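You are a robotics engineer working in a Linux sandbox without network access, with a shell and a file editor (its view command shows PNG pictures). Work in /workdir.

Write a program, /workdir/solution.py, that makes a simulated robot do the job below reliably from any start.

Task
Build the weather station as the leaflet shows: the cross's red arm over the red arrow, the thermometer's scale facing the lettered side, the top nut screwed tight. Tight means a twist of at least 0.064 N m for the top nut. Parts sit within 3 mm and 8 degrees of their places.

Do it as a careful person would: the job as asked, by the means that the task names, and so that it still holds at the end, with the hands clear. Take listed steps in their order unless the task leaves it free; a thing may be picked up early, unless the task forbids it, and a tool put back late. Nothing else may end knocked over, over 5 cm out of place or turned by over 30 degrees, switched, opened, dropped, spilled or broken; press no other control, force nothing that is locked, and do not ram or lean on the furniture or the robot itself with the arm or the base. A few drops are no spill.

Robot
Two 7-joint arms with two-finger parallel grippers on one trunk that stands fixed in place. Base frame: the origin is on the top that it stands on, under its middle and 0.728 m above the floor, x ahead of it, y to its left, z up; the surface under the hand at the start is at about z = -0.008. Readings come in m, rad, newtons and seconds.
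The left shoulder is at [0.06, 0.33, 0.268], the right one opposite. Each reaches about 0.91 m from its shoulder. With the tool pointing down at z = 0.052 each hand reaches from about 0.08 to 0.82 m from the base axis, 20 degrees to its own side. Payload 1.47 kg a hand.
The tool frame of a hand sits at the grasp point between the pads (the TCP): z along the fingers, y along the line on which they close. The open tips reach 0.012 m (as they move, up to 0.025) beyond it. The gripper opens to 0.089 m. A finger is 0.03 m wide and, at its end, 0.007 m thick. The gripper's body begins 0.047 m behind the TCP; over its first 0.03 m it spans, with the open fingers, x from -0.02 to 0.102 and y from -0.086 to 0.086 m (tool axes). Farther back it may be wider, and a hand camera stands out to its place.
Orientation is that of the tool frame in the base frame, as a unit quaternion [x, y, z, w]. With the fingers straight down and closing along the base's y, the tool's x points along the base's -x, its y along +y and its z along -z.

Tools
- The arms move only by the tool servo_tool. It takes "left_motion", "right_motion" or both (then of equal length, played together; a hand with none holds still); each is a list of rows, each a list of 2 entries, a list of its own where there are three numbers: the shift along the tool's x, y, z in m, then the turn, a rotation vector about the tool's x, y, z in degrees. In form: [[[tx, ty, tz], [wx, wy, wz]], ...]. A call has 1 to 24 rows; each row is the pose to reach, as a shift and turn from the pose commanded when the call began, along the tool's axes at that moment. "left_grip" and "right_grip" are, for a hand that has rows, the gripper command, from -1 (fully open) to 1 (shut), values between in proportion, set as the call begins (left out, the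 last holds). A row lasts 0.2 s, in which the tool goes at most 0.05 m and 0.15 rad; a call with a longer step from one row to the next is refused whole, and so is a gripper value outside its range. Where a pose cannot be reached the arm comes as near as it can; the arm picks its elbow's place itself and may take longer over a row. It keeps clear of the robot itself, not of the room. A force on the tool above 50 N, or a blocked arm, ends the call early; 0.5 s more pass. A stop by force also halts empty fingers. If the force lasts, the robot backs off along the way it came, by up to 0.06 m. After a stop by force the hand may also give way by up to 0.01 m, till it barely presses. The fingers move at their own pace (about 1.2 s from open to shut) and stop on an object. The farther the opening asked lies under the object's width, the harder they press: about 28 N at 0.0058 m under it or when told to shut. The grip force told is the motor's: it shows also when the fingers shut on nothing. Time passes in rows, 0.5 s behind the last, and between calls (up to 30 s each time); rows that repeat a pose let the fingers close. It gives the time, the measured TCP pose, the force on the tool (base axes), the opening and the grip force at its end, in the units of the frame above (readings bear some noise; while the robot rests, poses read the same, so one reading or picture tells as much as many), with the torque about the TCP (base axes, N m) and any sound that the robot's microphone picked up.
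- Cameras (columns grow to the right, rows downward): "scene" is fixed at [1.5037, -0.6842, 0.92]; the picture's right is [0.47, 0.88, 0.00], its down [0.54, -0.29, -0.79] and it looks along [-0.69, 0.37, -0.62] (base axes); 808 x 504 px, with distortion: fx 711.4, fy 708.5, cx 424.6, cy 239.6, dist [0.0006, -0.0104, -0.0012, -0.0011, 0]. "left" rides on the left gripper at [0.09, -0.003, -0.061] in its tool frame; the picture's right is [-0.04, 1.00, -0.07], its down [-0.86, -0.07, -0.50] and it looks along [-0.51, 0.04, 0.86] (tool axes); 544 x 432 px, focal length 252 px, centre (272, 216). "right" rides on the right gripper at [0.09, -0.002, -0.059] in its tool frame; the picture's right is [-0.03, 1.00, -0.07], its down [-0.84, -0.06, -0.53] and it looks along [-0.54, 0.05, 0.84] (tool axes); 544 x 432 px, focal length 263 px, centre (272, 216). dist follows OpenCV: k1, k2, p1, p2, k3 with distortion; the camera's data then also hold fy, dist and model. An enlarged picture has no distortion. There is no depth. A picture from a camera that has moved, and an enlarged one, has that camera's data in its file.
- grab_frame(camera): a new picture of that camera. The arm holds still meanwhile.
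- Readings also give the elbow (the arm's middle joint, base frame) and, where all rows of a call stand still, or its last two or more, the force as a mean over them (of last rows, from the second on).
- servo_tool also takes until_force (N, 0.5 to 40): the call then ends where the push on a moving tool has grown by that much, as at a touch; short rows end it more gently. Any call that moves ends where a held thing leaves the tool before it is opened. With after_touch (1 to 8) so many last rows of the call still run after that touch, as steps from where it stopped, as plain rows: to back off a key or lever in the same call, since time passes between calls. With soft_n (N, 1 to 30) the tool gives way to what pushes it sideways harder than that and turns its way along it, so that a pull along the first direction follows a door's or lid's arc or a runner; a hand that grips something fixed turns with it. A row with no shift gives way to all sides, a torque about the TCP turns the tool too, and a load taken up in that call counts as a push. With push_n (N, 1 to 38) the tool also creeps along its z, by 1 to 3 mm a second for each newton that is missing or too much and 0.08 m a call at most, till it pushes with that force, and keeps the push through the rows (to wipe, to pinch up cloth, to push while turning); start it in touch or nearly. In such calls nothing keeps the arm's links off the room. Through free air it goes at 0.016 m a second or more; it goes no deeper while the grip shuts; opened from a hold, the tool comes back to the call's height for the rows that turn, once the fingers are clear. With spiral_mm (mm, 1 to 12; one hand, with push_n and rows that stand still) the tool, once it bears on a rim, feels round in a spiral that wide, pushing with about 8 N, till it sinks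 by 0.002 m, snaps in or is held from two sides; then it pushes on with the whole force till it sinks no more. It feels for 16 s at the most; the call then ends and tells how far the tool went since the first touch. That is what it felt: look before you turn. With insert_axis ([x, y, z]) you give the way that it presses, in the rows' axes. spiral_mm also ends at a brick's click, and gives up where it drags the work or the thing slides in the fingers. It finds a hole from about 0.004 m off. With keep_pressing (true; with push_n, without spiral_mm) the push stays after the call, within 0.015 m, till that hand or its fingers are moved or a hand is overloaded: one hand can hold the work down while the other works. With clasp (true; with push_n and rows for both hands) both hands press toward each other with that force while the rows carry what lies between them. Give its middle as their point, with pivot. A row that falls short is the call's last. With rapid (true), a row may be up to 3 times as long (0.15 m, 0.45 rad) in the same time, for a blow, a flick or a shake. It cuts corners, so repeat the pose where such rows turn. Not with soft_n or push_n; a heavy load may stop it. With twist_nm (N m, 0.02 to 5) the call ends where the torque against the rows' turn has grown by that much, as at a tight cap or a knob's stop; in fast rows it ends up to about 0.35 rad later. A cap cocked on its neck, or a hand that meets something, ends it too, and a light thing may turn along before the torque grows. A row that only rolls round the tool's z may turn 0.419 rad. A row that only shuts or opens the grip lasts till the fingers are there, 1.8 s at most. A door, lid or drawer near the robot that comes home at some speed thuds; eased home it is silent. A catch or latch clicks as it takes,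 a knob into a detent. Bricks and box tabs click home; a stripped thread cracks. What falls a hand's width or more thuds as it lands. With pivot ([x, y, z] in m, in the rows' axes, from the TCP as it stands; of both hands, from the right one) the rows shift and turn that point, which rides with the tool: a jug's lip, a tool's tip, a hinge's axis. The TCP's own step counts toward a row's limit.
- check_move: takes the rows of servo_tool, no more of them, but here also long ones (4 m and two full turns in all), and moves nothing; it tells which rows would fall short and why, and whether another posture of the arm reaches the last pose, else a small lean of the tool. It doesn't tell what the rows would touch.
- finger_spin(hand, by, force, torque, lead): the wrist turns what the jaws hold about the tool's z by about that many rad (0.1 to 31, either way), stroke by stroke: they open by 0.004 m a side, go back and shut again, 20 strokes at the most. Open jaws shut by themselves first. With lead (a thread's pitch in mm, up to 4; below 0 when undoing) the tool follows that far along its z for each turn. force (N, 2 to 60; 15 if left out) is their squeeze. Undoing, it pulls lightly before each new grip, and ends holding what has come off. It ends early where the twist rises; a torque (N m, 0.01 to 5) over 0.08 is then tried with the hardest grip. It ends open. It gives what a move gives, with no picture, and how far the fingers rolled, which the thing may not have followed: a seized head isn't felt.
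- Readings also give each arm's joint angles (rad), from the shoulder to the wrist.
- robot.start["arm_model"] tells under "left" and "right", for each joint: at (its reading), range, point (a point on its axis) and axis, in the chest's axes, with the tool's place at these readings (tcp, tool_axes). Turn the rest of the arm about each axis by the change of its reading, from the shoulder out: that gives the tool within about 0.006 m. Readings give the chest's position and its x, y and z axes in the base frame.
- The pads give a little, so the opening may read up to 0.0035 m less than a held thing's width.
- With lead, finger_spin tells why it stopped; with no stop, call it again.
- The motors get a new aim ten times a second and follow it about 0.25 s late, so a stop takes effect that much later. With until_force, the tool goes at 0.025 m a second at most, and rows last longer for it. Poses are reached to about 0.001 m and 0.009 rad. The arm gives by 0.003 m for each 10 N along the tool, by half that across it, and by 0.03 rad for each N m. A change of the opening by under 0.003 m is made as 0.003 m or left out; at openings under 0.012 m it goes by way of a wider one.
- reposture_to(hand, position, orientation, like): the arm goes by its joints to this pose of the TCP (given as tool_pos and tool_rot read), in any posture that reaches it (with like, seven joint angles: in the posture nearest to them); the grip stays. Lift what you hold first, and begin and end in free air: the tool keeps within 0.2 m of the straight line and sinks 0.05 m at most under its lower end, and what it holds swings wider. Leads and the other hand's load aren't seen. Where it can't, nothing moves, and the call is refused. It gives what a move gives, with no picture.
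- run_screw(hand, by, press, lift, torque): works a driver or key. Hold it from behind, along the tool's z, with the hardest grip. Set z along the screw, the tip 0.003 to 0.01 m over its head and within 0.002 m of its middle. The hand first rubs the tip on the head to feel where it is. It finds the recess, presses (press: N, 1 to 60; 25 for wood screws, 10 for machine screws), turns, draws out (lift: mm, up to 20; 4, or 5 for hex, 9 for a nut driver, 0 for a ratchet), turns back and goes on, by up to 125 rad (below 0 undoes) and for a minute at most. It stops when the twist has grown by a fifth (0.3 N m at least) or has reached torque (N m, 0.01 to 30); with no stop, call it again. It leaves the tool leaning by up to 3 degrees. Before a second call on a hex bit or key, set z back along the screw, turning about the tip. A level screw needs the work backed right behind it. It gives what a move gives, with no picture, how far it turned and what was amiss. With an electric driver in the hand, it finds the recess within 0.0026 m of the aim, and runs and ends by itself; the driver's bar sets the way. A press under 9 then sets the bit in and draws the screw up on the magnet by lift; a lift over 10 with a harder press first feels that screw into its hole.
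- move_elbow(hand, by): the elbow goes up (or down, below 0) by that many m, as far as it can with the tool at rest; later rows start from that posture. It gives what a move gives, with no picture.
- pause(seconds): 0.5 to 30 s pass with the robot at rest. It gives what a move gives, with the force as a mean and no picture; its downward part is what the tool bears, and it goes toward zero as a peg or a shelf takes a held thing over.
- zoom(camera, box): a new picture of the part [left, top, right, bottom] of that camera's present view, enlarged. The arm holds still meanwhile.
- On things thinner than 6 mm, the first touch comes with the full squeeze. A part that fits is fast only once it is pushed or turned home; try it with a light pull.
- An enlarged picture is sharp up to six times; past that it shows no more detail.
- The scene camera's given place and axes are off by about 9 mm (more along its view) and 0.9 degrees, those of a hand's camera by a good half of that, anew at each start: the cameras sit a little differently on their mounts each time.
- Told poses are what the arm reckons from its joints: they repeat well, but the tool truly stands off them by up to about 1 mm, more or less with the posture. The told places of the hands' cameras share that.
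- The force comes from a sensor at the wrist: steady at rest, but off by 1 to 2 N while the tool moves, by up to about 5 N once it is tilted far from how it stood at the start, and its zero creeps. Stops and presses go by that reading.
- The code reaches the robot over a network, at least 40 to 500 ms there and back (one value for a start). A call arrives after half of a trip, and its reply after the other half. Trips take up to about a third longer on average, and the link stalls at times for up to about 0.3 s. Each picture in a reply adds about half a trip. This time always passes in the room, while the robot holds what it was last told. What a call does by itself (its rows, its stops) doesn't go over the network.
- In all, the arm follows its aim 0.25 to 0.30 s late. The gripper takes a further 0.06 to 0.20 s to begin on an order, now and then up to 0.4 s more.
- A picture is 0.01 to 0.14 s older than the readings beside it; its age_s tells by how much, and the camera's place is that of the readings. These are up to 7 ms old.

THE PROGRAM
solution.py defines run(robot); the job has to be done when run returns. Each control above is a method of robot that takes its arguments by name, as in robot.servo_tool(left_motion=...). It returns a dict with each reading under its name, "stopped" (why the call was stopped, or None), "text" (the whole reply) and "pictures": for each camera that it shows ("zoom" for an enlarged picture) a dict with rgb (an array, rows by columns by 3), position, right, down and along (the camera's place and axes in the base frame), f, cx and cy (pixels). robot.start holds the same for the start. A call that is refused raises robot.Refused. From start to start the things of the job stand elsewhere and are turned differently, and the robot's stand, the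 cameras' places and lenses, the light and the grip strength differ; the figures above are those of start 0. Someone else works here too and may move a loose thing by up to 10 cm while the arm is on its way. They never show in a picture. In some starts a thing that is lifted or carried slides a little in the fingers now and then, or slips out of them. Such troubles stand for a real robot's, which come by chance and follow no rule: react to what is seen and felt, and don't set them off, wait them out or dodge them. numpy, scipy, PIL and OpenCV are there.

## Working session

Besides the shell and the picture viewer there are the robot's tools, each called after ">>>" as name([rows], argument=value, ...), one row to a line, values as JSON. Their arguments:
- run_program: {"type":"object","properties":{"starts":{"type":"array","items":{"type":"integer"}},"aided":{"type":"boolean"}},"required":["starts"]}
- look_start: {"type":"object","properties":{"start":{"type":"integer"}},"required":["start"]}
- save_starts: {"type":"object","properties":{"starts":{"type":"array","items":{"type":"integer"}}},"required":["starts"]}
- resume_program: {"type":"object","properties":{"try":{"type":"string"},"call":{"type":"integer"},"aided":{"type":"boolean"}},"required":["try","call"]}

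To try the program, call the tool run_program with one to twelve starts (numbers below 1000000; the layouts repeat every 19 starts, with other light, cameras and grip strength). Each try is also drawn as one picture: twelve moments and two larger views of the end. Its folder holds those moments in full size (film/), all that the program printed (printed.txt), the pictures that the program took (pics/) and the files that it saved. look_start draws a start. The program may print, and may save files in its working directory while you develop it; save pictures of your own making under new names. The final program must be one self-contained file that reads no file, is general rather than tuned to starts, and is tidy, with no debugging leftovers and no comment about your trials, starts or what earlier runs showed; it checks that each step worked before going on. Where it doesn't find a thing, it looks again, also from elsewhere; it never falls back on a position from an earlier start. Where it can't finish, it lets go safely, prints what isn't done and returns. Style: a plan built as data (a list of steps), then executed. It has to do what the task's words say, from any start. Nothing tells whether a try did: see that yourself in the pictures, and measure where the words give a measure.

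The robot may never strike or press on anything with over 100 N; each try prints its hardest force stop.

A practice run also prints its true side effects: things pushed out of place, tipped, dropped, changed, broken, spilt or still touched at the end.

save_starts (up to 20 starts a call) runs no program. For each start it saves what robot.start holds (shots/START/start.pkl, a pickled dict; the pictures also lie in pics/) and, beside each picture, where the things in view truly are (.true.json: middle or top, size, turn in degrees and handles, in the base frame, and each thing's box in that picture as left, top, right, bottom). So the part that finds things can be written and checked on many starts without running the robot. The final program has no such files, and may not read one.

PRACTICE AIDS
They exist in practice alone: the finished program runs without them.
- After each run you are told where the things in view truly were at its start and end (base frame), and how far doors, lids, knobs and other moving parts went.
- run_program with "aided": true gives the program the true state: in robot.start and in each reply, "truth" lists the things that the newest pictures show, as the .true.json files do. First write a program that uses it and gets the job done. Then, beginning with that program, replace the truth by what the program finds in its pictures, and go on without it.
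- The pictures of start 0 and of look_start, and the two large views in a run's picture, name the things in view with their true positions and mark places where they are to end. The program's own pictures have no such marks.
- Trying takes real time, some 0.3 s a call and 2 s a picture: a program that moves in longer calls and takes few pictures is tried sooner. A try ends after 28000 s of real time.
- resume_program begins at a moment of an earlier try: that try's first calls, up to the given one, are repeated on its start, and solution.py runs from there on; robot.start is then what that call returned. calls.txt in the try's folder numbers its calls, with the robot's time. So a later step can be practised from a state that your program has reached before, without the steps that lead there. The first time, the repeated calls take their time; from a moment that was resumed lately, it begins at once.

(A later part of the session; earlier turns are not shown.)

```bash
cd /workdir && cat src/70_eyes.py src/80_builder.py
```

```text
# ---------------------------------------------------------------------------
# The eyes: taking pictures, and correcting beliefs by them.
# ---------------------------------------------------------------------------

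FINE = (3 * MM, 1.5 * MM, 0.8 * MM, 0.6 * MM)


class Eyes:
    def __init__(self, link, site):
        self.link, self.site = link, site
        self.scene = Camera("scene", link.readings["pictures"]["scene"])

    def outlook(self, camera):
        """The camera's whole view as it stands now, but with no new picture."""
        view = View.of(camera.picture, camera)
        for arm in self.site.arms:
            view.limbs.append((gripper_shape(round(arm.opening, 3)), arm.tool))
            if arm.camera is camera:
                view.told = arm.tool @ arm.mount
            else:
                view.limbs.append((Balls(arm.link_balls(arm.joints[None])[0]), np.eye(4)))
        return view

    def zoom(self, whole, low, high):
        box = np.round(np.clip([low, high], 0, whole.size)).astype(int).ravel().tolist()
        picture = self.link.call("zoom", camera=whole.camera.name, box=box)["pictures"]["zoom"]
        return View.of(picture, whole.camera, whole.limbs)

    def look(self, camera, points, border):
        """A new picture of some points, with a border in metres."""
        whole = self.outlook(camera)
        pixels, margin = whole.project(points), border / whole.grain(points.mean(0))
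        low, high = np.clip([pixels.min(0) - margin, pixels.max(0) + margin], 0, whole.size)
        size = whole.size * np.clip(((high - low) / whole.size).max(), 1 / 6, 1)
        low = np.clip((low + high - size) / 2, 0, whole.size - size)
        return self.zoom(whole, low, low + size)

    def panorama(self, camera, tiles):
        """A new picture of the camera's whole view, put together from tiles x tiles enlarged ones."""
        whole = self.outlook(camera)
        wide = replace(whole, rgb=np.zeros((*whole.size[::-1] * tiles, 3), np.uint8),
                       focal=whole.focal * tiles, centre=(whole.centre + 0.5) * tiles - 0.5)
        for cell in np.ndindex(tiles, tiles):
            low = whole.size * cell / tiles
            tile = self.zoom(whole, low - whole.size / 130, low + whole.size * (1 / tiles + 1 / 130))
            scale = wide.focal / tile.focal
            cv2.warpAffine(tile.rgb, np.column_stack([np.diag(scale), wide.centre - scale * tile.centre]),
                           tuple(wide.size), wide.rgb, cv2.INTER_LINEAR, cv2.BORDER_TRANSPARENT)
            wide.told = tile.told
        return wide

    def calibrate(self, views, shape, camera_spread, base_spread):
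        """Corrects the views' camera by the base, which is level. Gives the base's pose.
        The spreads are a shift (m) and a turn (degrees) each."""
        base, bodies = self.site.base, self.site.bodies(self.site.things["base"])
        spread = np.repeat([camera_spread[0], np.radians(camera_spread[1]), base_spread[0], 0, np.radians(base_spread[1])],
                           (3, 3, 3, 2, 1))
        poses = []
        for view in views:
            score, pose = lock_on(BASE, list(base @ turn(Z, np.arange(-3, 4))), view, bodies, 0.04, 2 * MM)[0]
            if score < 0.3:
                raise Trouble(f"the {view.camera.name} camera does not show the base")
            poses.append(refine(shape, pose, [view], bodies, (0.01, 0.01, 0.01, 1, 1, 1), (8 * MM, 4 * MM, 2 * MM)))

        def place(x, view):
            return view.eye @ inv(view.told @ nudge(x[:6] * spread[:6])) @ base @ nudge(x[6:] * spread[6:])

        x = fit(shape, views, place, 12, bodies, (2 * MM, 2 * MM, 1.5 * MM, MM), 100, poses) * spread
        camera, base = views[0].camera, base @ nudge(x[6:])
        camera.correction = nudge(x[:6])
        samples = []
        for view in views:
            points = apply(base, BOARD.skin[BOARD.normal[:, 2] > 0.9])
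            u, v = np.round(view.project(points[view.shows(points, [(BASE, base)])])).astype(int).T
            samples.append(view.rgb[v, u])
        camera.grey = np.median(np.vstack(samples), axis=0)
        return base

    def track(self, thing, guess, views, span):
        """Follows a loose thing that lies within the span of the guess in the last view.
        It is taken to rest flat on the ground unless it clearly doesn't. Gives (agreement, pose)."""
        shape, view, bodies = thing.shape, views[-1], self.site.bodies(thing)
        about = shift(apply_one(guess, shape.middle))
        turning = thing.kind.period > 0 or 10 < lean(guess) < 170
        guesses = about @ turn(Z, np.arange(-12, 13, 4) if turning else [0]) @ inv(about) @ guess
        free = lock_on(shape, list(guesses), view, bodies, span, max(shape.radius / 60, 0.6 * MM))[0][1]
        free = refine(shape, free, [view], bodies, (0.01, 0.01, 0.004, 3, 3, 5 * turning), FINE[:2])
        free = refine(shape, free, views, bodies, (0.005, 0.005, 0.005, 6, 6, 3 * turning), FINE)
        flat = self.site.laid(thing.kind.packed if lean(free) < 20 else shape, levelled(free, shape.middle), shape.middle, view)
        flat = refine(shape, flat, views, bodies, (0.005, 0.005, 0.0004, *[thing.kind.play] * 2, 3 * turning), FINE)
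        return max((agreement(shape, flat, view, bodies), flat), (agreement(shape, free, view, bodies) - 0.06, free), key=by_score)

    def track_seated(self, thing, seat, view):
        """Follows a part that should be at the height of its seat. Gives (agreement, pose)."""
        shape, bodies = thing.shape, self.site.bodies(thing)
        guesses = seat @ turn(Z, np.arange(-24, 25, 4) if thing.kind.period else [0])
        pose = lock_on(shape, list(guesses), view, bodies, 0.015, max(shape.radius / 60, 0.6 * MM))[0][1]
        pose = refine(shape, pose, [view], bodies, (0.003, 0.003, 0.0001, 1, 1, 5 * (thing.kind.period > 0)), FINE)
        return agreement(shape, pose, view, bodies), pose

    def track_load(self, arm, views):
        """Finds how the arm's upright load sits between the pads. It is taken not to have slid unless it clearly has.
        Gives (agreement, pose in the tool's frame)."""
        kind, shape, view = arm.load.kind, arm.load.shape, views[0]
        tool = view.told @ inv(arm.mount)
        guess = tool @ arm.held
        axes = shift(apply_one(guess, Z * kind.pinch * MM)) @ turn(Z, heading(tool[:3, 1]) - 90)
        roll = 8 if kind.rolls else 0
        turned = lock_on(shape, list(guess @ turn(Z, np.arange(-roll, roll + 1, 2))), view, [], 0.003, 0.5 * MM)[0][1]
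        steady = refine(shape, guess, views, [], (0.002, 0.001, 0, 0.1, 0.3, roll), FINE[1:], axes, turned)
        found = [(agreement(shape, steady, view, []), steady)]
        drops, swings = np.array(list(itertools.product(np.arange(-15, 7, 3) * MM, range(-20, 21, 4)))).T
        guesses = shift(np.outer(drops, Z)) @ axes @ turn(Y, swings) @ inv(axes) @ guess
        for _, pose in lock_on(shape, list(guesses), view, [], 0.015, 0.6 * MM)[:3]:
            pose = refine(shape, pose, views, [], (0.002, 0.001, 0.002, 0.1, 2, roll), FINE, axes)
            sideways = abs(apply_one(inv(axes) @ pose, Z * kind.pinch * MM)[0])
            found.append((agreement(shape, pose, view, []) - 0.04 - 0.06 * ramp(sideways, MM, 3 * MM), pose))
        score, pose = max(found, key=by_score)
        return score, inv(tool) @ pose

    def track_socket(self, thing, views):
        """Corrects the pose of the base, or of a thing that stands in it with a little play."""
        tilt = 0.1 if thing.name == "base" else 1.5
        spread = (0.001, 0.001, 0.0004, tilt, tilt, 2 * tilt * (thing.kind.period > 0))
        return refine(thing.shape, thing.pose, views, self.site.bodies(thing), spread, (5 * MM, *FINE), thing.pose)

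    def scale_side(self, thermometer, view):
        """1 if the thermometer's scale is on its -y as believed, -1 if on its +y, 0 if the view doesn't tell."""
        facing = unit(apply_one(inv(thermometer.pose), origin(view.eye)) - THERMOMETER.middle)[1]
        face = apply(thermometer.pose, block(range(-8, 9, 2), [4 * np.sign(facing)], range(35, 76, 4)) * MM)
        face = face[view.shows(face, self.site.bodies(thermometer))]
        if abs(facing) < 0.25 or len(face) < 40:
            return 0
        u, v = np.round(view.project(face)).astype(int).T
        plain = view.likeness("orange")[v, u].mean()
        return int(np.sign(facing)) * (int(plain > 0.6) - int(plain < 0.25))


# ---------------------------------------------------------------------------
# The builder: carries out the plan, and checks each step.
# ---------------------------------------------------------------------------

ATTEMPTS = 8
PLACE_TOLERANCE, TURN_TOLERANCE = 3 * MM, 7
SWAY = 0.02     # how far a thing that stands in the base may lean, in rad
PECKS = [0.42 * MM * np.sqrt(i) * np.array([np.cos(2.4 * i), np.sin(2.4 * i)]) for i in range(20)]


class Builder:
    def __init__(self, robot):
        self.link = Link(robot)
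        self.arms = [Arm(self.link, side) for side in ("left", "right")]
        self.site = Site(self.arms)
        self.eyes = Eyes(self.link, self.site)
        self.things = self.site.things

    # Moving about.

    def travel(self, arm, goal):
        path = self.site.route(arm, goal)
        arm.swivel_to(self.site.swivel_for(arm, path))
        arm.follow(path)
        if arm.load:
            arm.load.pose = arm.tool @ arm.held

    def park(self, arm):
        if norm(origin(arm.tool) - origin(arm.rest)) > 0.02:
            self.travel(arm, arm.rest)
            arm.swivel_to(REST_SWIVEL)

    def employ(self, arm):
        """Gives the site to this arm, whose camera is calibrated on the base the first time."""
        for other in self.arms:
            if other is not arm:
                self.park(other)
        if arm.board is None:
            views = []
            for tool in self.site.varied_lookouts(arm, origin(self.site.base), 4):
                self.travel(arm, tool)
                views.append(self.eyes.look(arm.camera, self.things["base"].corners, 0.03))
            base = self.eyes.calibrate(views, BASE, (0.005, 0.5), (0.02, 2))
            arm.board = base @ inv(self.site.base) @ self.things["board"].pose
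        scene = self.eyes.outlook(self.eyes.scene)
        scene.camera.correction = inv(scene.told) @ self.site.rebase(arm.board) @ scene.eye

    def nearest_arm(self, point):
        return min(self.arms, key=lambda arm: arm.reluctance(point))

    # Finding things.

    def note(self, thing, pose):
        thing.pose = pose
        name = f"{thing.name} holder"
        if thing.kind.holder and name not in self.things:
            self.things[name] = Thing(name, Kind(thing.kind.holder), pose)

    def survey(self):
        for arm in self.arms:
            arm.glide(shift(Z * max(0.34 - origin(arm.tool)[2], 0)) @ arm.tool)
        for arm in self.arms:
            arm.reposture(arm.rest, REST_SWIVEL)
        view = self.eyes.panorama(self.eyes.scene, 3)
        found = self.site.search(self.things["base"], view, np.array([0.45, 0, 0]), 0.7)
        if not found:
            raise Trouble("the base is not in sight")
        self.things["base"].pose = self.things["board"].pose = levelled(found[0][1])
        self.site.rebase(self.eyes.calibrate([view], BASE + BOARD, (0.009, 0.9), (0.02, 2)))
        centre = origin(self.site.base) - BASE_HEIGHT * Z
        for thing in list(self.things.values()):
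            if thing.pose is None and not thing.shape.clear:
                found = self.site.search(thing, view, centre, 0.65)
                if found and (thing.name in FIXTURES or found[0][0] > SURE and lean(found[0][1]) < 10):
                    self.note(thing, found[0][1])
        for thing in list(self.things.values()):
            if thing.pose is None:
                self.find(thing, centre, [view])

    def sweep(self, near):
        """New views of the site: from the scene camera with the arms away, then from the hands."""
        for arm in self.arms:
            self.park(arm)
        yield self.eyes.panorama(self.eyes.scene, 3)
        spots = apply(self.site.base, block((-0.3, 0, 0.3), (-0.08, 0.14), [-BASE_HEIGHT]))
        for spot in [near, *sorted(spots, key=lambda spot: norm(spot - near))]:
            arm = self.nearest_arm(spot)
            self.employ(arm)
            for tool in self.site.varied_lookouts(arm, spot, 2):
                self.travel(arm, tool)
                yield self.eyes.panorama(arm.camera, 2)

    def find(self, thing, near, views=()):
        """Seeks a thing in the given views and then in new ones, until a close look bears it out."""
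        thing.pose = None
        centre = origin(self.site.base) - BASE_HEIGHT * Z
        for view in itertools.chain(views, self.sweep(near)):
            for _, pose in self.site.search(thing, view, centre, 0.65)[:3]:
                relative = inv(view.eye) @ pose
                arm = self.nearest_arm(origin(pose))
                self.employ(arm)
                score, pose = self.visit(arm, thing, view.eye @ relative)
                if score > SEEN:
                    return self.note(thing, pose)
        raise Trouble(f"the {thing.name} is nowhere to be seen")

    def visit(self, arm, thing, guess):
        """Takes a close look at a thing with a hand's camera. Gives (agreement, pose)."""
        self.travel(arm, self.site.best_lookout(arm, replace(thing, pose=guess)))
        view = self.eyes.look(arm.camera, apply(guess, thing.shape.corners), 0.03)
        return self.eyes.track(thing, guess, [view], 0.02)

    def look_round(self, arm, thing):
        """Corrects the poses of a thing's neighbours, as far as the hand's camera sees them."""
        for other in self.site.neighbours(thing):
            score, pose = self.eyes.track(other, other.pose, [self.eyes.look(arm.camera, other.corners, 0.02)], 0.008)
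            if score > SEEN:
                other.pose = pose

    def inspect(self, thing):
        """Makes sure of a thing and its neighbours by a close look; seeks it if it is not there."""
        arm = self.nearest_arm(thing.middle)
        self.employ(arm)
        score, thing.pose = self.visit(arm, thing, thing.pose)
        if score < SEEN:
            return self.find(thing, thing.middle)
        self.look_round(arm, thing)

    def find_scale(self, thermometer):
        """Turns the belief about the thermometer so that its scale is on its -y."""
        side = self.eyes.scale_side(thermometer, self.eyes.look(self.eyes.scene, thermometer.corners, 0.02))
        if not side:
            arm = self.nearest_arm(thermometer.middle)
            self.employ(arm)
            for tool in self.site.varied_lookouts(arm, thermometer.middle, 4):
                self.travel(arm, tool)
                if side := self.eyes.scale_side(thermometer, self.eyes.look(arm.camera, thermometer.corners, 0.02)):
                    break
            else:
                raise Trouble("the thermometer's scale is not to be made out")
        thermometer.pose = thermometer.pose @ turn(Z, 90 - 90 * side)

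    # Taking things up and setting them down.

    def sight(self, arm, thing, views, span):
        """Adds a close view of a loose thing to the views and corrects its pose; seeks it if it has gone."""
        views.append(self.eyes.look(arm.camera, thing.corners, span + 0.005))
        score, pose = self.eyes.track(thing, thing.pose, views, span)
        if score < SEEN:
            self.find(thing, thing.middle, [self.eyes.panorama(arm.camera, 1)])
            raise Trouble(f"the {thing.name} was not where it had been")
        thing.pose = pose

    def grasp(self, thing, goals, goal_costs, rise, upright=False):
        """Takes hold of a thing in a way that serves one of the goals. Gives the arm, or None if there is no way."""
        plan = self.site.plan_transfer(thing, goals, goal_costs, rise, upright)
        if plan is None:
            return None
        arm, grasp, opening = plan
        self.employ(arm)
        arm.set_opening(opening)
        self.travel(arm, thing.pose @ grasp @ shift(-STANDOFF * Z))
        self.look_round(arm, thing)
        views = []
        for span, back in ((0.02, 0.035), (0.004, 0.012)):
            self.sight(arm, thing, views, span)
            if not np.isfinite(self.site.pick_effort(arm, thing, grasp[None], opening)[0]):
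                raise Trouble(f"the {thing.name} has to be taken another way")
            arm.approach(thing.pose @ grasp @ shift(-max(back, (thing.kind.depth + 12) * MM) * Z))
        thing.poor_grasps.append(arm.tool)
        arm.approach(thing.pose @ grasp)
        arm.set_opening((thing.kind.width - thing.kind.squeeze) * MM)
        if not arm.grips(thing.kind.width * MM):
            arm.set_opening(opening)
            raise Trouble(f"the jaws did not close on the {thing.name}")
        thing.poor_grasps.pop()
        arm.load, arm.held = thing, inv(grasp)
        return arm

    def lift(self, arm):
        arm.glide(shift(self.site.way_out(arm.load) * Z) @ arm.tool, 0.008)

    def release(self, arm, rise):
        """Lets go of the load and draws the hand up."""
        thing, arm.load = arm.load, None
        thing.pose = arm.tool @ arm.held
        arm.set_opening((thing.kind.width + 12) * MM)
        arm.glide(shift(rise * Z) @ arm.tool, 0.012)

    def set_down(self, arm, goals, goal_costs):
        thing, grasp = arm.load, inv(arm.held)
        tool = goals[np.argmin(goal_costs + self.site.put_effort(arm, thing, grasp, goals, 0.05))] @ grasp
        self.travel(arm, shift(0.05 * Z) @ tool)
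        arm.feel(shift(-5 * MM * Z) @ tool, 3)
        self.release(arm, 0.05)

    def fetch(self, step):
        """Gets hold of the step's part with a hand that can fit it, by way of other places if need be."""
        thing = self.things[step.part]
        if thing.pose is None:
            self.find(thing, origin(self.site.base))
        if thing.name == "thermometer":
            self.find_scale(thing)
        for attempt in range(4):
            seats, lifts, costs = self.site.ways_in(step)
            if arm := self.grasp(thing, shift(np.outer(lifts, Z)) @ seats, costs, step.way + HOVER, step.screwed):
                return arm
            if attempt == 0:
                self.inspect(thing)
                continue
            places = self.site.free_places(thing, origin(self.site.base))
            if not (arm := self.grasp(thing, *places, 0.05)):
                break
            self.lift(arm)
            self.set_down(arm, *places)
        raise Trouble(f"no arm can bring the {thing.name} to its place")

    # Fitting things.

    def choose_way_in(self, arm, step):
        """The seat, and the height above it to let go at, that suit the present grasp best."""
        seats, lifts, costs = self.site.ways_in(step)
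        goals = shift(np.outer(lifts, Z)) @ seats
        costs = costs + self.site.put_effort(arm, arm.load, inv(arm.held), goals, step.way + HOVER)
        costs += 0.004 * abs(arm.to_polar(goals @ inv(arm.held))[:, 3] - arm.to_polar(arm.tool)[3])
        if not np.isfinite(costs.min()):
            self.set_down(arm, *self.site.free_places(arm.load, origin(arm.tool)))
            raise Trouble(f"the {step.part} has to be taken anew")
        return seats[costs.argmin()], lifts[costs.argmin()]

    def sees_base(self, arm):
        base = self.things["base"]
        view = self.eyes.look(arm.camera, base.corners, 0.06)
        score, pose = lock_on(BASE, [base.pose], view, self.site.bodies(base), 0.06, 2 * MM)[0]
        return score > SEEN and norm(origin(pose) - origin(base.pose)) < 5 * MM

    def find_base(self):
        base = self.things["base"]
        for view in self.sweep(origin(base.pose)):
            if found := self.site.search(base, view, origin(base.pose) - BASE_HEIGHT * Z, 0.2):
                pose = levelled(found[0][1])
                if norm(apply(pose, BASE.corners) - base.corners, axis=1).max() < 4 * MM:
                    return
                self.site.move_base(pose)
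                break
        raise Trouble("the base is not where it had been")

    def aim(self, arm, step):
        """Holds the part beside its socket and measures both. Gives its seat and where to let go."""
        thing, socket = arm.load, self.things[step.onto]
        seat, lift = self.choose_way_in(arm, step)
        beside = shift((step.way + HOVER) * Z) @ seat @ inv(arm.held) @ shift(0.02 * Y)
        self.travel(arm, beside)
        if not self.sees_base(arm):
            self.find_base()
            self.travel(arm, beside)
        mouth = apply_one(seat, step.way * Z)
        views = [self.eyes.look(arm.camera, thing.corners, 0.012),
                 self.eyes.look(arm.camera, np.array([mouth, origin(seat), origin(thing.pose)]), 0.03)]
        arm.held = self.eyes.track_load(arm, views)[1]
        if norm(apply(arm.tool @ arm.held, [(0, 0, 0), 0.05 * Z]) - apply(thing.pose, [(0, 0, 0), 0.05 * Z]), axis=1).max() > 6 * MM:
            raise Trouble(f"the {thing.name} has moved in the fingers")
        move = self.eyes.track_socket(socket, views[1:]) @ inv(socket.pose)
        return move @ seat @ turn(Z, -heading(move[:3, 0])), lift

    def insert(self, arm, step):
        """Lowers the part to its seat. Where it catches, it is lifted a little and tried close by."""
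        seat, lift = self.aim(arm, step)
        axis = seat[:3, 2]
        end, enough = (step.way, step.way + 3 * MM) if step.screwed else (lift, max(step.free_way, lift + 2 * MM))

        def height():
            return origin(inv(seat) @ arm.tool @ arm.held)[2]

        for above in (HOVER - 0.005, 0.01):
            arm.glide(shift((step.way + above) * axis) @ seat @ inv(arm.held), 0.01)
        ledge = step.way
        for aside in PECKS:
            arm.trim(apply_one(seat, (*aside, ledge + 2.5 * MM)) - origin(arm.tool @ arm.held) + origin(arm.tool))
            arm.feel(shift((end - height() - 4 * MM * (lift == 0)) * axis) @ arm.tool, 3.5)
            ledge = height()
            if ledge < enough:
                return seat
            arm.servo([shift(2.5 * MM * axis) @ arm.tool])
        raise Trouble(f"the {step.part} did not go home")

    def screw_tight(self, arm):
        """Spins the nut down its thread. Tells whether it came tight."""
        for _ in range(5):
            reply = self.link.call("finger_spin", hand=arm.side, by=25, torque=NUT_TORQUE, lead=THREAD_PITCH)
            if reply["stopped"]:
                return "torque asked for" in reply["stopped"]
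        return False

    def check(self, arm, step, seat):
        """Looks whether the part sits where it should."""
        thing = self.things[step.part]
        view = self.eyes.look(arm.camera, apply(seat, thing.shape.corners), 0.025)
        score, pose = self.eyes.track_seated(thing, seat, view)
        off = inv(seat) @ pose
        aside = norm(apply_one(off, thing.shape.middle) - thing.shape.middle)
        sway = SWAY * (apply_one(seat, thing.shape.middle) - origin(self.site.base))[2]
        turned = abs(heading(off[:3, 0])) if len(step.turns) == 1 else 0
        if score < SEEN or aside > PLACE_TOLERANCE + sway or max(lean(off), turned) > TURN_TOLERANCE:
            raise Trouble(f"the {thing.name} does not sit in its place")
        thing.pose = pose

    def carry_out(self, step):
        thing, socket = self.things[step.part], self.things[step.onto]
        arm, seat = next((arm for arm in self.arms if arm.load), None), None
        if arm is None:
            arm = self.fetch(step)
            if step.screwed and norm(apply_one(socket.pose, step.ledges[0] * MM * Z) - origin(thing.pose)) < 0.012:
                seat = self.site.ways_in(step)[0][0]
            else:
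                self.lift(arm)
        if seat is None:
            seat = self.insert(arm, step)
        loose = step.screwed and not self.screw_tight(arm)
        self.release(arm, (apply_one(seat, (step.way + HOVER) * Z) - origin(arm.tool @ arm.held))[2])
        if loose:
            raise Trouble(f"the {thing.name} did not come tight")
        self.check(arm, step, seat)
        thing.fitted = True

    def recover(self):
        """Draws the hands clear after a trouble, and seeks what they have lost."""
        for arm in self.arms:
            lost = arm.load if arm.load and not arm.grips(arm.load.kind.width * MM) else None
            rise = min(origin(self.site.base)[2] + 0.2 - origin(arm.tool)[2], 0.13) if self.site.base is not None else 0
            if rise > 0.01:
                arm.servo(arm.line(shift(rise * Z) @ arm.tool, 0.01))
            if lost:
                arm.load = None
                self.find(lost, origin(arm.tool) * (1, 1, 0))

    def persist(self, task, *arguments):
        for attempt in range(ATTEMPTS):
            try:
                if attempt:
                    self.recover()
                task(*arguments)
                return True
            except Trouble as trouble:
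                print(f"Trouble: {trouble}")
        return False

    def stand_clear(self):
        for arm in self.arms:
            if arm.load:
                self.set_down(arm, *self.site.free_places(arm.load, origin(arm.tool)))
            self.park(arm)

    def build(self):
        if self.persist(self.survey):
            for step in PLAN:
                if not self.persist(self.carry_out, step):
                    self.persist(self.recover)
                    break
                print(f"The {step.part} is in its place.")
            self.persist(self.stand_clear)
        undone = [step.part for step in PLAN if not self.things[step.part].fitted]
        print(f"Not fitted: {', '.join(undone)}." if undone else "The weather station is built.")


def run(robot):
    Builder(robot).build()
```

```bash
cd /workdir && cat src/00_head.py src/10_geometry.py src/40_arm.py; cat dev/pl.py dev/lay.py dev/ed.py
```

```text
"""Builds the weather station of the leaflet with two arms, a scene camera and two hand cameras."""

import itertools
from dataclasses import dataclass, field, replace
from functools import cached_property, lru_cache

import cv2
import numpy as np
from numpy.linalg import inv, norm
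from scipy.ndimage import gaussian_filter1d, maximum_filter
from scipy.spatial import ConvexHull
from scipy.spatial.distance import cdist
from scipy.spatial.transform import Rotation

# ---------------------------------------------------------------------------
# Frames. A pose is a 4 x 4 matrix; most helpers also take stacks of them.
# ---------------------------------------------------------------------------

MM = 0.001
X, Y, Z = np.eye(3)


def shift(offset):
    offset = np.asarray(offset, float)
    pose = np.tile(np.eye(4), offset.shape[:-1] + (1, 1))
    pose[..., :3, 3] = offset
    return pose


def twist(rotvec):
    rotvec = np.asarray(rotvec, float)
    pose = np.tile(np.eye(4), rotvec.shape[:-1] + (1, 1))
    matrix = Rotation.from_rotvec(rotvec.reshape(-1, 3)).as_matrix()
    pose[..., :3, :3] = matrix.reshape(rotvec.shape[:-1] + (3, 3))
    return pose


def turn(axis, degrees):
    return twist(np.multiply.outer(np.radians(degrees), axis))


def nudge(vector):
    """The pose of a shift (first three numbers) and a rotation vector (last three)."""
    return shift(vector[:3]) @ twist(vector[3:6])


def origin(pose):
    return pose[..., :3, 3]


def apply(pose, points):
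    return np.asarray(points) @ np.swapaxes(pose[..., :3, :3], -1, -2) + origin(pose)[..., None, :]


def apply_one(pose, point):
    return pose[..., :3, :3] @ np.asarray(point, float) + origin(pose)


def rotvec_of(pose):
    return Rotation.from_matrix(pose[..., :3, :3]).as_rotvec()


def heading(vector):
    return np.degrees(np.arctan2(vector[..., 1], vector[..., 0]))


def lean(pose):
    """Degrees between the pose's z and the vertical."""
    return np.degrees(np.arccos(np.clip(pose[..., 2, 2], -1, 1)))


def levelled(pose, point=(0, 0, 0)):
    """The pose turned about one of its points until its z is upright, level or upside down."""
    about = shift(apply_one(pose, point))
    return about @ turn(unit(np.cross(Z, pose[:3, 2])), -wrap(lean(pose), 90)) @ inv(about) @ pose


def wrap(degrees, period=360):
    return (degrees + period / 2) % period - period / 2


def unit(vectors):
    return vectors / np.maximum(norm(vectors, axis=-1, keepdims=True), 1e-12)


def blend(first, second, share):
    """The pose that lies this share of the way from the first to the second."""
    between = inv(first) @ second
    return first @ shift(np.multiply.outer(share, origin(between))) \
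        @ twist(np.multiply.outer(share, rotvec_of(between)))


# ---------------------------------------------------------------------------
# The arms: gripper geometry, kinematics and moves.
# ---------------------------------------------------------------------------

FULL_OPENING = 0.0888
AMPLE = 0.04
DOWNWARD = turn(X, 180)
REST_SWIVEL = -0.55


class Trouble(Exception):
    """Something did not work out; the step can be tried again."""


def tip_reach(opening):
    """How far the finger tips stand beyond the TCP."""
    return np.sqrt(0.055 ** 2 - (opening / 2 - 0.009) ** 2) - 0.030


def gripper_boxes(opening):
    """The gripper's half with y >= 0, as boxes of (x, y, z) ranges in the tool frame."""
    half, tip = opening / 2 / MM, tip_reach(opening) / MM
    return MM * np.array([
        [(-16, 16), (half, half + 7), (tip - 42, tip)],
        [(-8, 8), (half + 7, half + 12), (tip - 42, tip - 8)],
        [(-15, 15), (half, half + 20), (tip - 55, tip - 42)],
        [(-15, 15), (min(half, 20), min(half + 48, 86)), (-80, tip - 55)],
        [(-20, 28), (0, 50), (-80, -47)],
        [(-37, 37), (0, 50), (-160, -80)],
        [(-56, -30), (0, 16), (-120, -80)],
        [(28, 110), (0, 14), (-100, -63)]])


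@lru_cache(maxsize=None)
def gripper_shape(opening):
    """The gripper as far as it can stand in a camera's way."""
    return Shape([("", block(*box / MM) * (1, side, 1)) for box in gripper_boxes(opening)[:6] for side in (-1, 1)])


@dataclass
class Balls:
    """The links of an arm as far as they stand in a camera's way."""
    balls: np.ndarray

    def hides(self, pose, eye, points, swell):
        rays, centres = points - eye, apply(pose, self.balls[:, :3]) - eye
        share = np.clip(rays @ centres.T / (rays ** 2).sum(1, keepdims=True), 0, 1)
        return (norm(share[..., None] * rays[:, None] - centres, axis=2) < self.balls[:, 3] + swell).any(1)


def box_gaps(tools, boxes, balls):
    """For each tool pose, the least distance from its boxes, mirrored in y, to the balls (x, y, z, radius)."""
    low, high = boxes[..., 0].min(0) - AMPLE, boxes[..., 1].max(0) + AMPLE
    middles, halves = boxes.mean(2), np.ptp(boxes, axis=2) / 2
    bounds = apply(tools, block((low[0], high[0]), (-high[1], high[1]), (low[2], high[2]))).reshape(-1, 3)
    balls = balls[((balls[:, :3] + balls[:, 3:] > bounds.min(0)) & (balls[:, :3] - balls[:, 3:] < bounds.max(0))).all(1)]
    centres, radii = balls[:, :3].T.copy(), balls[:, 3]
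    gaps = np.full(len(tools), AMPLE)
    for i, tool in enumerate(tools):
        points = tool[:3, :3].T @ (centres - origin(tool)[:, None])
        points[1] = abs(points[1])
        near = ((points + radii > low[:, None]) & (points - radii < high[:, None])).all(0)
        if near.any():
            outside = abs(points[:, None, near] - middles.T[..., None]) - halves.T[..., None]
            distance = np.sqrt((np.maximum(outside, 0) ** 2).sum(0)) + np.minimum(outside.max(0), 0)
            gaps[i] = min(AMPLE, (distance.min(0) - radii[near]).min())
    return gaps


def ball_gaps(links, balls):
    """For each set of link balls, the least distance to the other balls."""
    tall = balls[balls[:, 2] + balls[:, 3] > links[..., 2].min() - 0.11]
    tall = tall[np.unique(np.round(tall / 0.015), axis=0, return_index=True)[1]]
    gaps = cdist(links.reshape(-1, 4)[:, :3], tall[:, :3]) - tall[:, 3]
    return (gaps.min(1).reshape(links.shape[:-1]) - links[..., 3]).min(-1)


def as_balls(points, radius=0.0):
    return np.column_stack([points, np.full(len(points), radius)])


class Link:
    """The robot's controls, with its newest readings."""

    def __init__(self, robot):
        self.robot, self.readings = robot, dict(robot.start)

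    def call(self, control, **arguments):
        try:
            reply = getattr(self.robot, control)(**arguments)
        except self.robot.Refused as refusal:
            raise Trouble(f"{control} was refused: {refusal}") from refusal
        self.readings.update(reply)
        return reply


class Arm:
    def __init__(self, link, side):
        self.link, self.side = link, side
        start = link.readings
        model, chest = start["arm_model"][side], shift(start["chest position"])
        chest[:3, :3] = np.transpose(start["chest axes"])
        self.at, self.limits = np.array(model["at"]), np.array(model["range"])
        self.pivots, self.axes = apply(chest, model["point"]), unit(np.array(model["axis"]) @ chest[:3, :3].T)
        self.model_tool = chest @ shift(model["tcp"])
        self.model_tool[:3, :3] = chest[:3, :3] @ np.transpose(model["tool_axes"])
        self.shoulder = self.pivots[0]
        self.roll_sense = -np.sign(self.axes[6] @ self.model_tool[:3, 2])
        self.rest = self.from_polar((28 * np.sign(self.shoulder[1]), 0.29, 0.42, 0, 0, 0))
        self.column = np.array([(*self.shoulder[:2], z, radius) for z, radius in (
            (0, 0.068), (0.05, 0.052), (0.09, 0.052), (0.13, 0.052), (0.17, 0.056), (0.22, 0.07), (0.268, 0.085))])
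        self.at_rest = np.vstack([self.column, self.link_balls(self.postures(self.rest[None], REST_SWIVEL)[0])[0],
                                  as_balls(apply(self.rest, [(0.02, 0, -0.07)]), 0.115)])
        self.camera = Camera(side, start["pictures"][side])
        self.mount = inv(self.tool) @ View.of(self.camera.picture, self.camera).told
        self.board = None
        self.load, self.held = None, None

    @property
    def tool(self):
        pose = shift(self.link.readings[f"{self.side}_tool_pos"])
        pose[:3, :3] = Rotation.from_quat(self.link.readings[f"{self.side}_tool_rot"]).as_matrix()
        return pose

    @property
    def opening(self):
        return self.link.readings[f"{self.side}_grip_width"]

    @property
    def joints(self):
        return np.array(self.link.readings[f"{self.side}_joint angles"])

    def reluctance(self, point):
        """A cost for working at a point with this arm rather than with the other."""
        return 8 * ((point - self.shoulder)[:2] ** 2).sum() + 0.5 * (self.board is None)

    def chain(self, joints):
        """For a stack of joint angles: the tool poses, and each joint's pivot and axis."""
        pose = np.eye(4)
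        pivots, axes = [], []
        for pivot, axis, angle in zip(self.pivots, self.axes, (joints - self.at).T):
            pose = pose @ shift(pivot) @ twist(np.multiply.outer(angle, axis)) @ shift(-pivot)
            pivots.append(apply_one(pose, pivot))
            axes.append(pose[:, :3, :3] @ axis)
        return pose @ self.model_tool, np.stack(pivots, 1), np.stack(axes, 1)

    def nearer(self, joints, tools, free):
        """The joint angles after the least change of the free ones toward the tool poses, and the miss before it."""
        reached, pivots, axes = self.chain(joints)
        error = np.hstack([origin(tools) - origin(reached), 0.3 * rotvec_of(tools @ inv(reached))])
        slopes = np.concatenate([np.cross(axes, origin(reached)[:, None] - pivots), 0.3 * axes], 2) * free[:, None]
        step = np.linalg.solve(slopes @ slopes.swapaxes(1, 2) + 1e-4 * np.eye(7), slopes @ error[..., None])[..., 0]
        return joints + step / np.maximum(1, abs(step).max(1, keepdims=True) / 0.5), norm(error, axis=1)

    def postures(self, tools, swivel=0):
        """Elbow-up joint angles for a stack of tool poses, with the third joint at the swivel, and their ease:
        how far they are from stretch and joint limits, where 0 is at a limit and 1 is fit for work."""
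        polar = self.to_polar(tools)
        joints = np.tile([0, 0.2, 0, 1.6, 0, 1.2, 0], (len(tools), 1))
        joints[:, 0] = np.radians(polar[:, 0]) * np.sign(self.axes[0, 2]) - swivel
        joints[:, 2] = swivel
        joints[:, 6] = np.radians(polar[:, 3]) * self.roll_sense
        for _ in range(12):
            joints, miss = self.nearer(joints, tools, np.arange(7) != 2)
        ease = np.min([(0.645 - norm(self.chain(joints)[1][:, 5] - self.shoulder, axis=1)) / 0.012,
                       self.leeway(joints) / 0.25,
                       (1.6 - abs(joints[:, 4])) / 0.3,
                       (joints[:, 5] + 0.25) / 0.25], axis=0)
        return joints, np.where(miss < 0.002, ease, -1)

    def leeway(self, joints):
        return np.minimum(joints - self.limits[:, 0], self.limits[:, 1] - joints).min(-1)

    def drift(self, joints, tools):
        """The joint angles that the arm picks by itself through the tool poses, from each of a stack of postures."""
        track = []
        for tool in tools:
            for _ in range(2):
                joints = self.nearer(joints, tool, np.ones(7))[0]
            track.append(joints)
        return np.stack(track, 1)

    def housing(self, joints):
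        """The ball round the housing that stands out sideways from the shoulder."""
        outward = self.chain(joints)[2][:, 1] * np.sign(self.axes[0, 2])
        return as_balls(self.shoulder + 0.075 * outward, 0.058)[:, None]

    def link_balls(self, joints):
        """Balls (x, y, z, radius) that fill the upper arm, the forearm and the wrist."""
        tools, pivots, axes = self.chain(joints)
        forearm = unit(pivots[:, 5] - pivots[:, 3])
        knots = [pivots[:, 1], pivots[:, 2], pivots[:, 3], pivots[:, 3] + 0.14 * forearm, pivots[:, 5],
                 apply_one(tools, (0, 0, -0.247)), apply_one(tools, (0, 0, -0.16))]
        balls = [np.column_stack([a + share * (b - a), np.full(len(a), radius)])
                 for a, b, count, radius in zip(knots, knots[1:], (5, 1, 3, 4, 2, 3), (0.055, 0.06, 0.06, 0.05, 0.05, 0.042))
                 for share in np.arange(1, count + 1) / count]
        return np.stack(balls, 1)

    def to_polar(self, tools):
        """Tool poses as bearing and distance from the shoulder, height, roll and two leans (degrees, m)."""
        offset = origin(tools) - self.shoulder
        bearing = heading(offset)
        local = turn(Z, -bearing) @ tools
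        axis = np.cross(-Z, local[..., :3, 2])
        tilt = unit(axis) * np.arccos(np.clip(-local[..., 2:3, 2], -1, 1))
        roll = heading((twist(-tilt) @ local)[..., :3, 0])
        return np.stack([bearing, norm(offset[..., :2], axis=-1), origin(tools)[..., 2], roll,
                         *np.moveaxis(np.degrees(tilt[..., :2]), -1, 0)], -1)

    def from_polar(self, polar):
        bearing, distance, height, roll, *tilt = np.moveaxis(np.asarray(polar, float), -1, 0)
        level = 0 * height
        return (shift(self.shoulder * (1, 1, 0)) @ turn(Z, bearing) @ shift(np.stack([distance, level, height], -1))
                @ twist(np.radians(np.stack([*tilt, level], -1))) @ turn(Z, roll) @ DOWNWARD)

    def swing(self, goal, height, distance):
        """Poses round the shoulder from the tool's own to the goal, crossing at this height and distance."""
        start, end = self.to_polar(self.tool), self.to_polar(goal)
        start[3] += 360 * np.round((np.degrees(self.joints[6]) * self.roll_sense - start[3]) / 360)
        corners = np.array([start, start, end, end])
        corners[1:3, 1] = np.minimum(corners[1:3, 1], distance)
        corners[1:3, 2] = np.maximum(corners[1:3, 2], height)
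        dense = self.from_polar(np.concatenate([np.linspace(a, b, 200) for a, b in zip(corners, corners[1:])]))
        steps = inv(dense[:-1]) @ dense[1:]
        rows = np.cumsum(np.maximum(norm(origin(steps), axis=1) / 0.03, norm(rotvec_of(steps), axis=1) / 0.11))
        return dense[1 + np.searchsorted(rows, np.linspace(0, rows[-1], int(rows[-1]) + 2)[1:] - 1e-9)]

    def servo(self, poses, opening=None, **options):
        """Takes the tool through the poses, one for each row. Gives the reason for a stop, or None."""
        steps = inv(self.tool) @ np.asarray(poses)
        rows = [[origin(step).tolist(), np.degrees(rotvec_of(step)).tolist()] for step in steps]
        options[f"{self.side}_motion"] = rows
        if opening is not None:
            options[f"{self.side}_grip"] = float(np.clip(1 - 2 * opening / FULL_OPENING, -1, 1))
        return self.link.call("servo_tool", **options)["stopped"]

    def reposture(self, tool, swivel):
        self.link.call("reposture_to", hand=self.side, position=origin(tool).tolist(),
                       orientation=Rotation.from_matrix(tool[:3, :3]).as_quat().tolist(),
                       like=self.postures(tool[None], swivel)[0][0].tolist())

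    def swivel_to(self, swivel):
        """Swings the elbow round, in steps so small that the tool stays where it is."""
        tool, now = self.tool, self.joints[2]
        for angle in np.linspace(now, swivel, 1 + int(np.ceil(abs(swivel - now) / 0.35)))[1:]:
            self.reposture(tool, angle)

    def follow(self, poses):
        """Moves through free air, and comes to rest at the last pose."""
        for part in np.array_split(poses, -(-len(poses) // 20)):
            stopped = self.servo([*part, part[-1], part[-1]])
            if stopped or norm(origin(self.tool) - origin(part[-1])) > 8 * MM:
                raise Trouble(f"the {self.side} arm did not get through: {stopped}")

    def line(self, goal, stride):
        """Poses from the tool's own straight to the goal, a stride apart at most."""
        between = inv(self.tool) @ goal
        count = int(max(norm(origin(between)) / stride, norm(rotvec_of(between)) / 0.1)) + 1
        return blend(self.tool, goal, np.arange(1, count + 1) / count)

    def glide(self, goal, stride=0.02):
        self.follow(self.line(goal, stride))

    def trim(self, position):
        """Works the tool to a position close by, through the stickiness of the joints."""
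        for _ in range(3):
            if norm(position - origin(self.tool)) > 0.35 * MM:
                self.servo([shift(position - origin(self.tool)) @ self.tool] * 2)

    def feel(self, goal, force, stride=1.5 * MM):
        """Goes straight for the goal until something pushes back. Tells whether it was stopped."""
        poses = self.line(goal, stride)
        return any(self.servo(part, until_force=force) for part in np.array_split(poses, -(-len(poses) // 24)))

    def approach(self, goal):
        """Goes gently to a goal among things, where nothing should be in the way."""
        if self.feel(goal, 5, 4 * MM):
            raise Trouble(f"the {self.side} hand met something")

    def set_opening(self, opening):
        self.servo([self.tool], opening)

    def grips(self, width):
        return abs(self.opening - width + MM) < 3 * MM and self.link.readings[f"{self.side}_gripper_force"] > 4


from lay import *
for s in map(int,sys.argv[1:]) if sys.argv[1:] else range(19):
    b=site_for(s); o=[]; t0=time.time()
    for st in PLAN:
        th=b.things[st.part]; seats,lifts,costs=b.site.ways_in(st); goals=shift(np.outer(lifts,Z))@seats
        pl=b.site.plan_transfer(th,goals,costs,st.way+HOVER,st.screwed); rel=''
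        if not pl: pl=b.site.plan_transfer(th,*b.site.free_places(th,origin(b.site.base)),.05); rel='~'
        if pl:
            a,g,op=pl; a.board=1; tl=180-lean(th.pose@g); o.append(f'{rel}{st.part[:3]}:{a.side[0]}'+(f'{tl:.0f}' if tl>3 else '')+('n' if op*1e3<th.kind.width+11 else ''))
        else: o.append(st.part.upper()+'!')
        th.pose=seats[0]; th.fitted=True
    print(s,*o,f'{time.time()-t0:.0f}s')
"""true layouts 0..18 as Sites (offline planning tests)"""
import re,ast
from vt import *
class R: pass
def layouts():
    out=[];
    for l in open('/workdir/dev/all.txt'):
        if l[0]!=' ': out.append([]); continue
        m=re.match(r'\s+(.*?) (\[.*?\]) (\[.*?\]) (\S+) (\S+)',l)
        if m and 'shirt' not in l: out[-1].append((m[1],np.array(eval(m[2])),np.array(eval(m[3])),float(m[4]),float(m[5])))
    return out[:19]
LAY=layouts()
def site_for(s):
    r=R(); r.start=pickle.load(open(f'/workdir/shots/{s}/start.pkl','rb')); b=Builder(r); T=b.things
    for n,c,size,yaw,tilt in LAY[s]:
        k=next((k for k,v in TN.items() if v==n and T[k].pose is None),None)
        if not k: continue
        P=shift(c)@turn(Z,yaw)@turn(X,tilt if tilt>30 else 0)@shift(-np.array([.013,0,.014]) if k=='rotor' else -T[k].shape.middle*(0,0,1))
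        b.note(T[k],P)
    T['board'].pose=T['base'].pose
    for k in('mast holder','thermometer holder'): T[k].pose=shift(origin(T[k].pose)-origin(T['base'].pose))@T['base'].pose
    return b
def sub(path,a,b):
    path='/workdir/src/'+[f for f in __import__('os').listdir('/workdir/src') if path in f][0] if '/' not in path else path
    s=open(path).read(); assert s.count(a)==1,(path,a,s.count(a)); open(path,'w').write(s.replace(a,b))
def between(path,a,b,new):
    path='/workdir/src/'+[f for f in __import__('os').listdir('/workdir/src') if path in f][0]
    s=open(path).read(); assert s.count(a)==1,(a,s.count(a)); i=s.index(a); j=s.index(b,i+1) if b else len(s); open(path,'w').write(s[:i]+new+s[j:])
```

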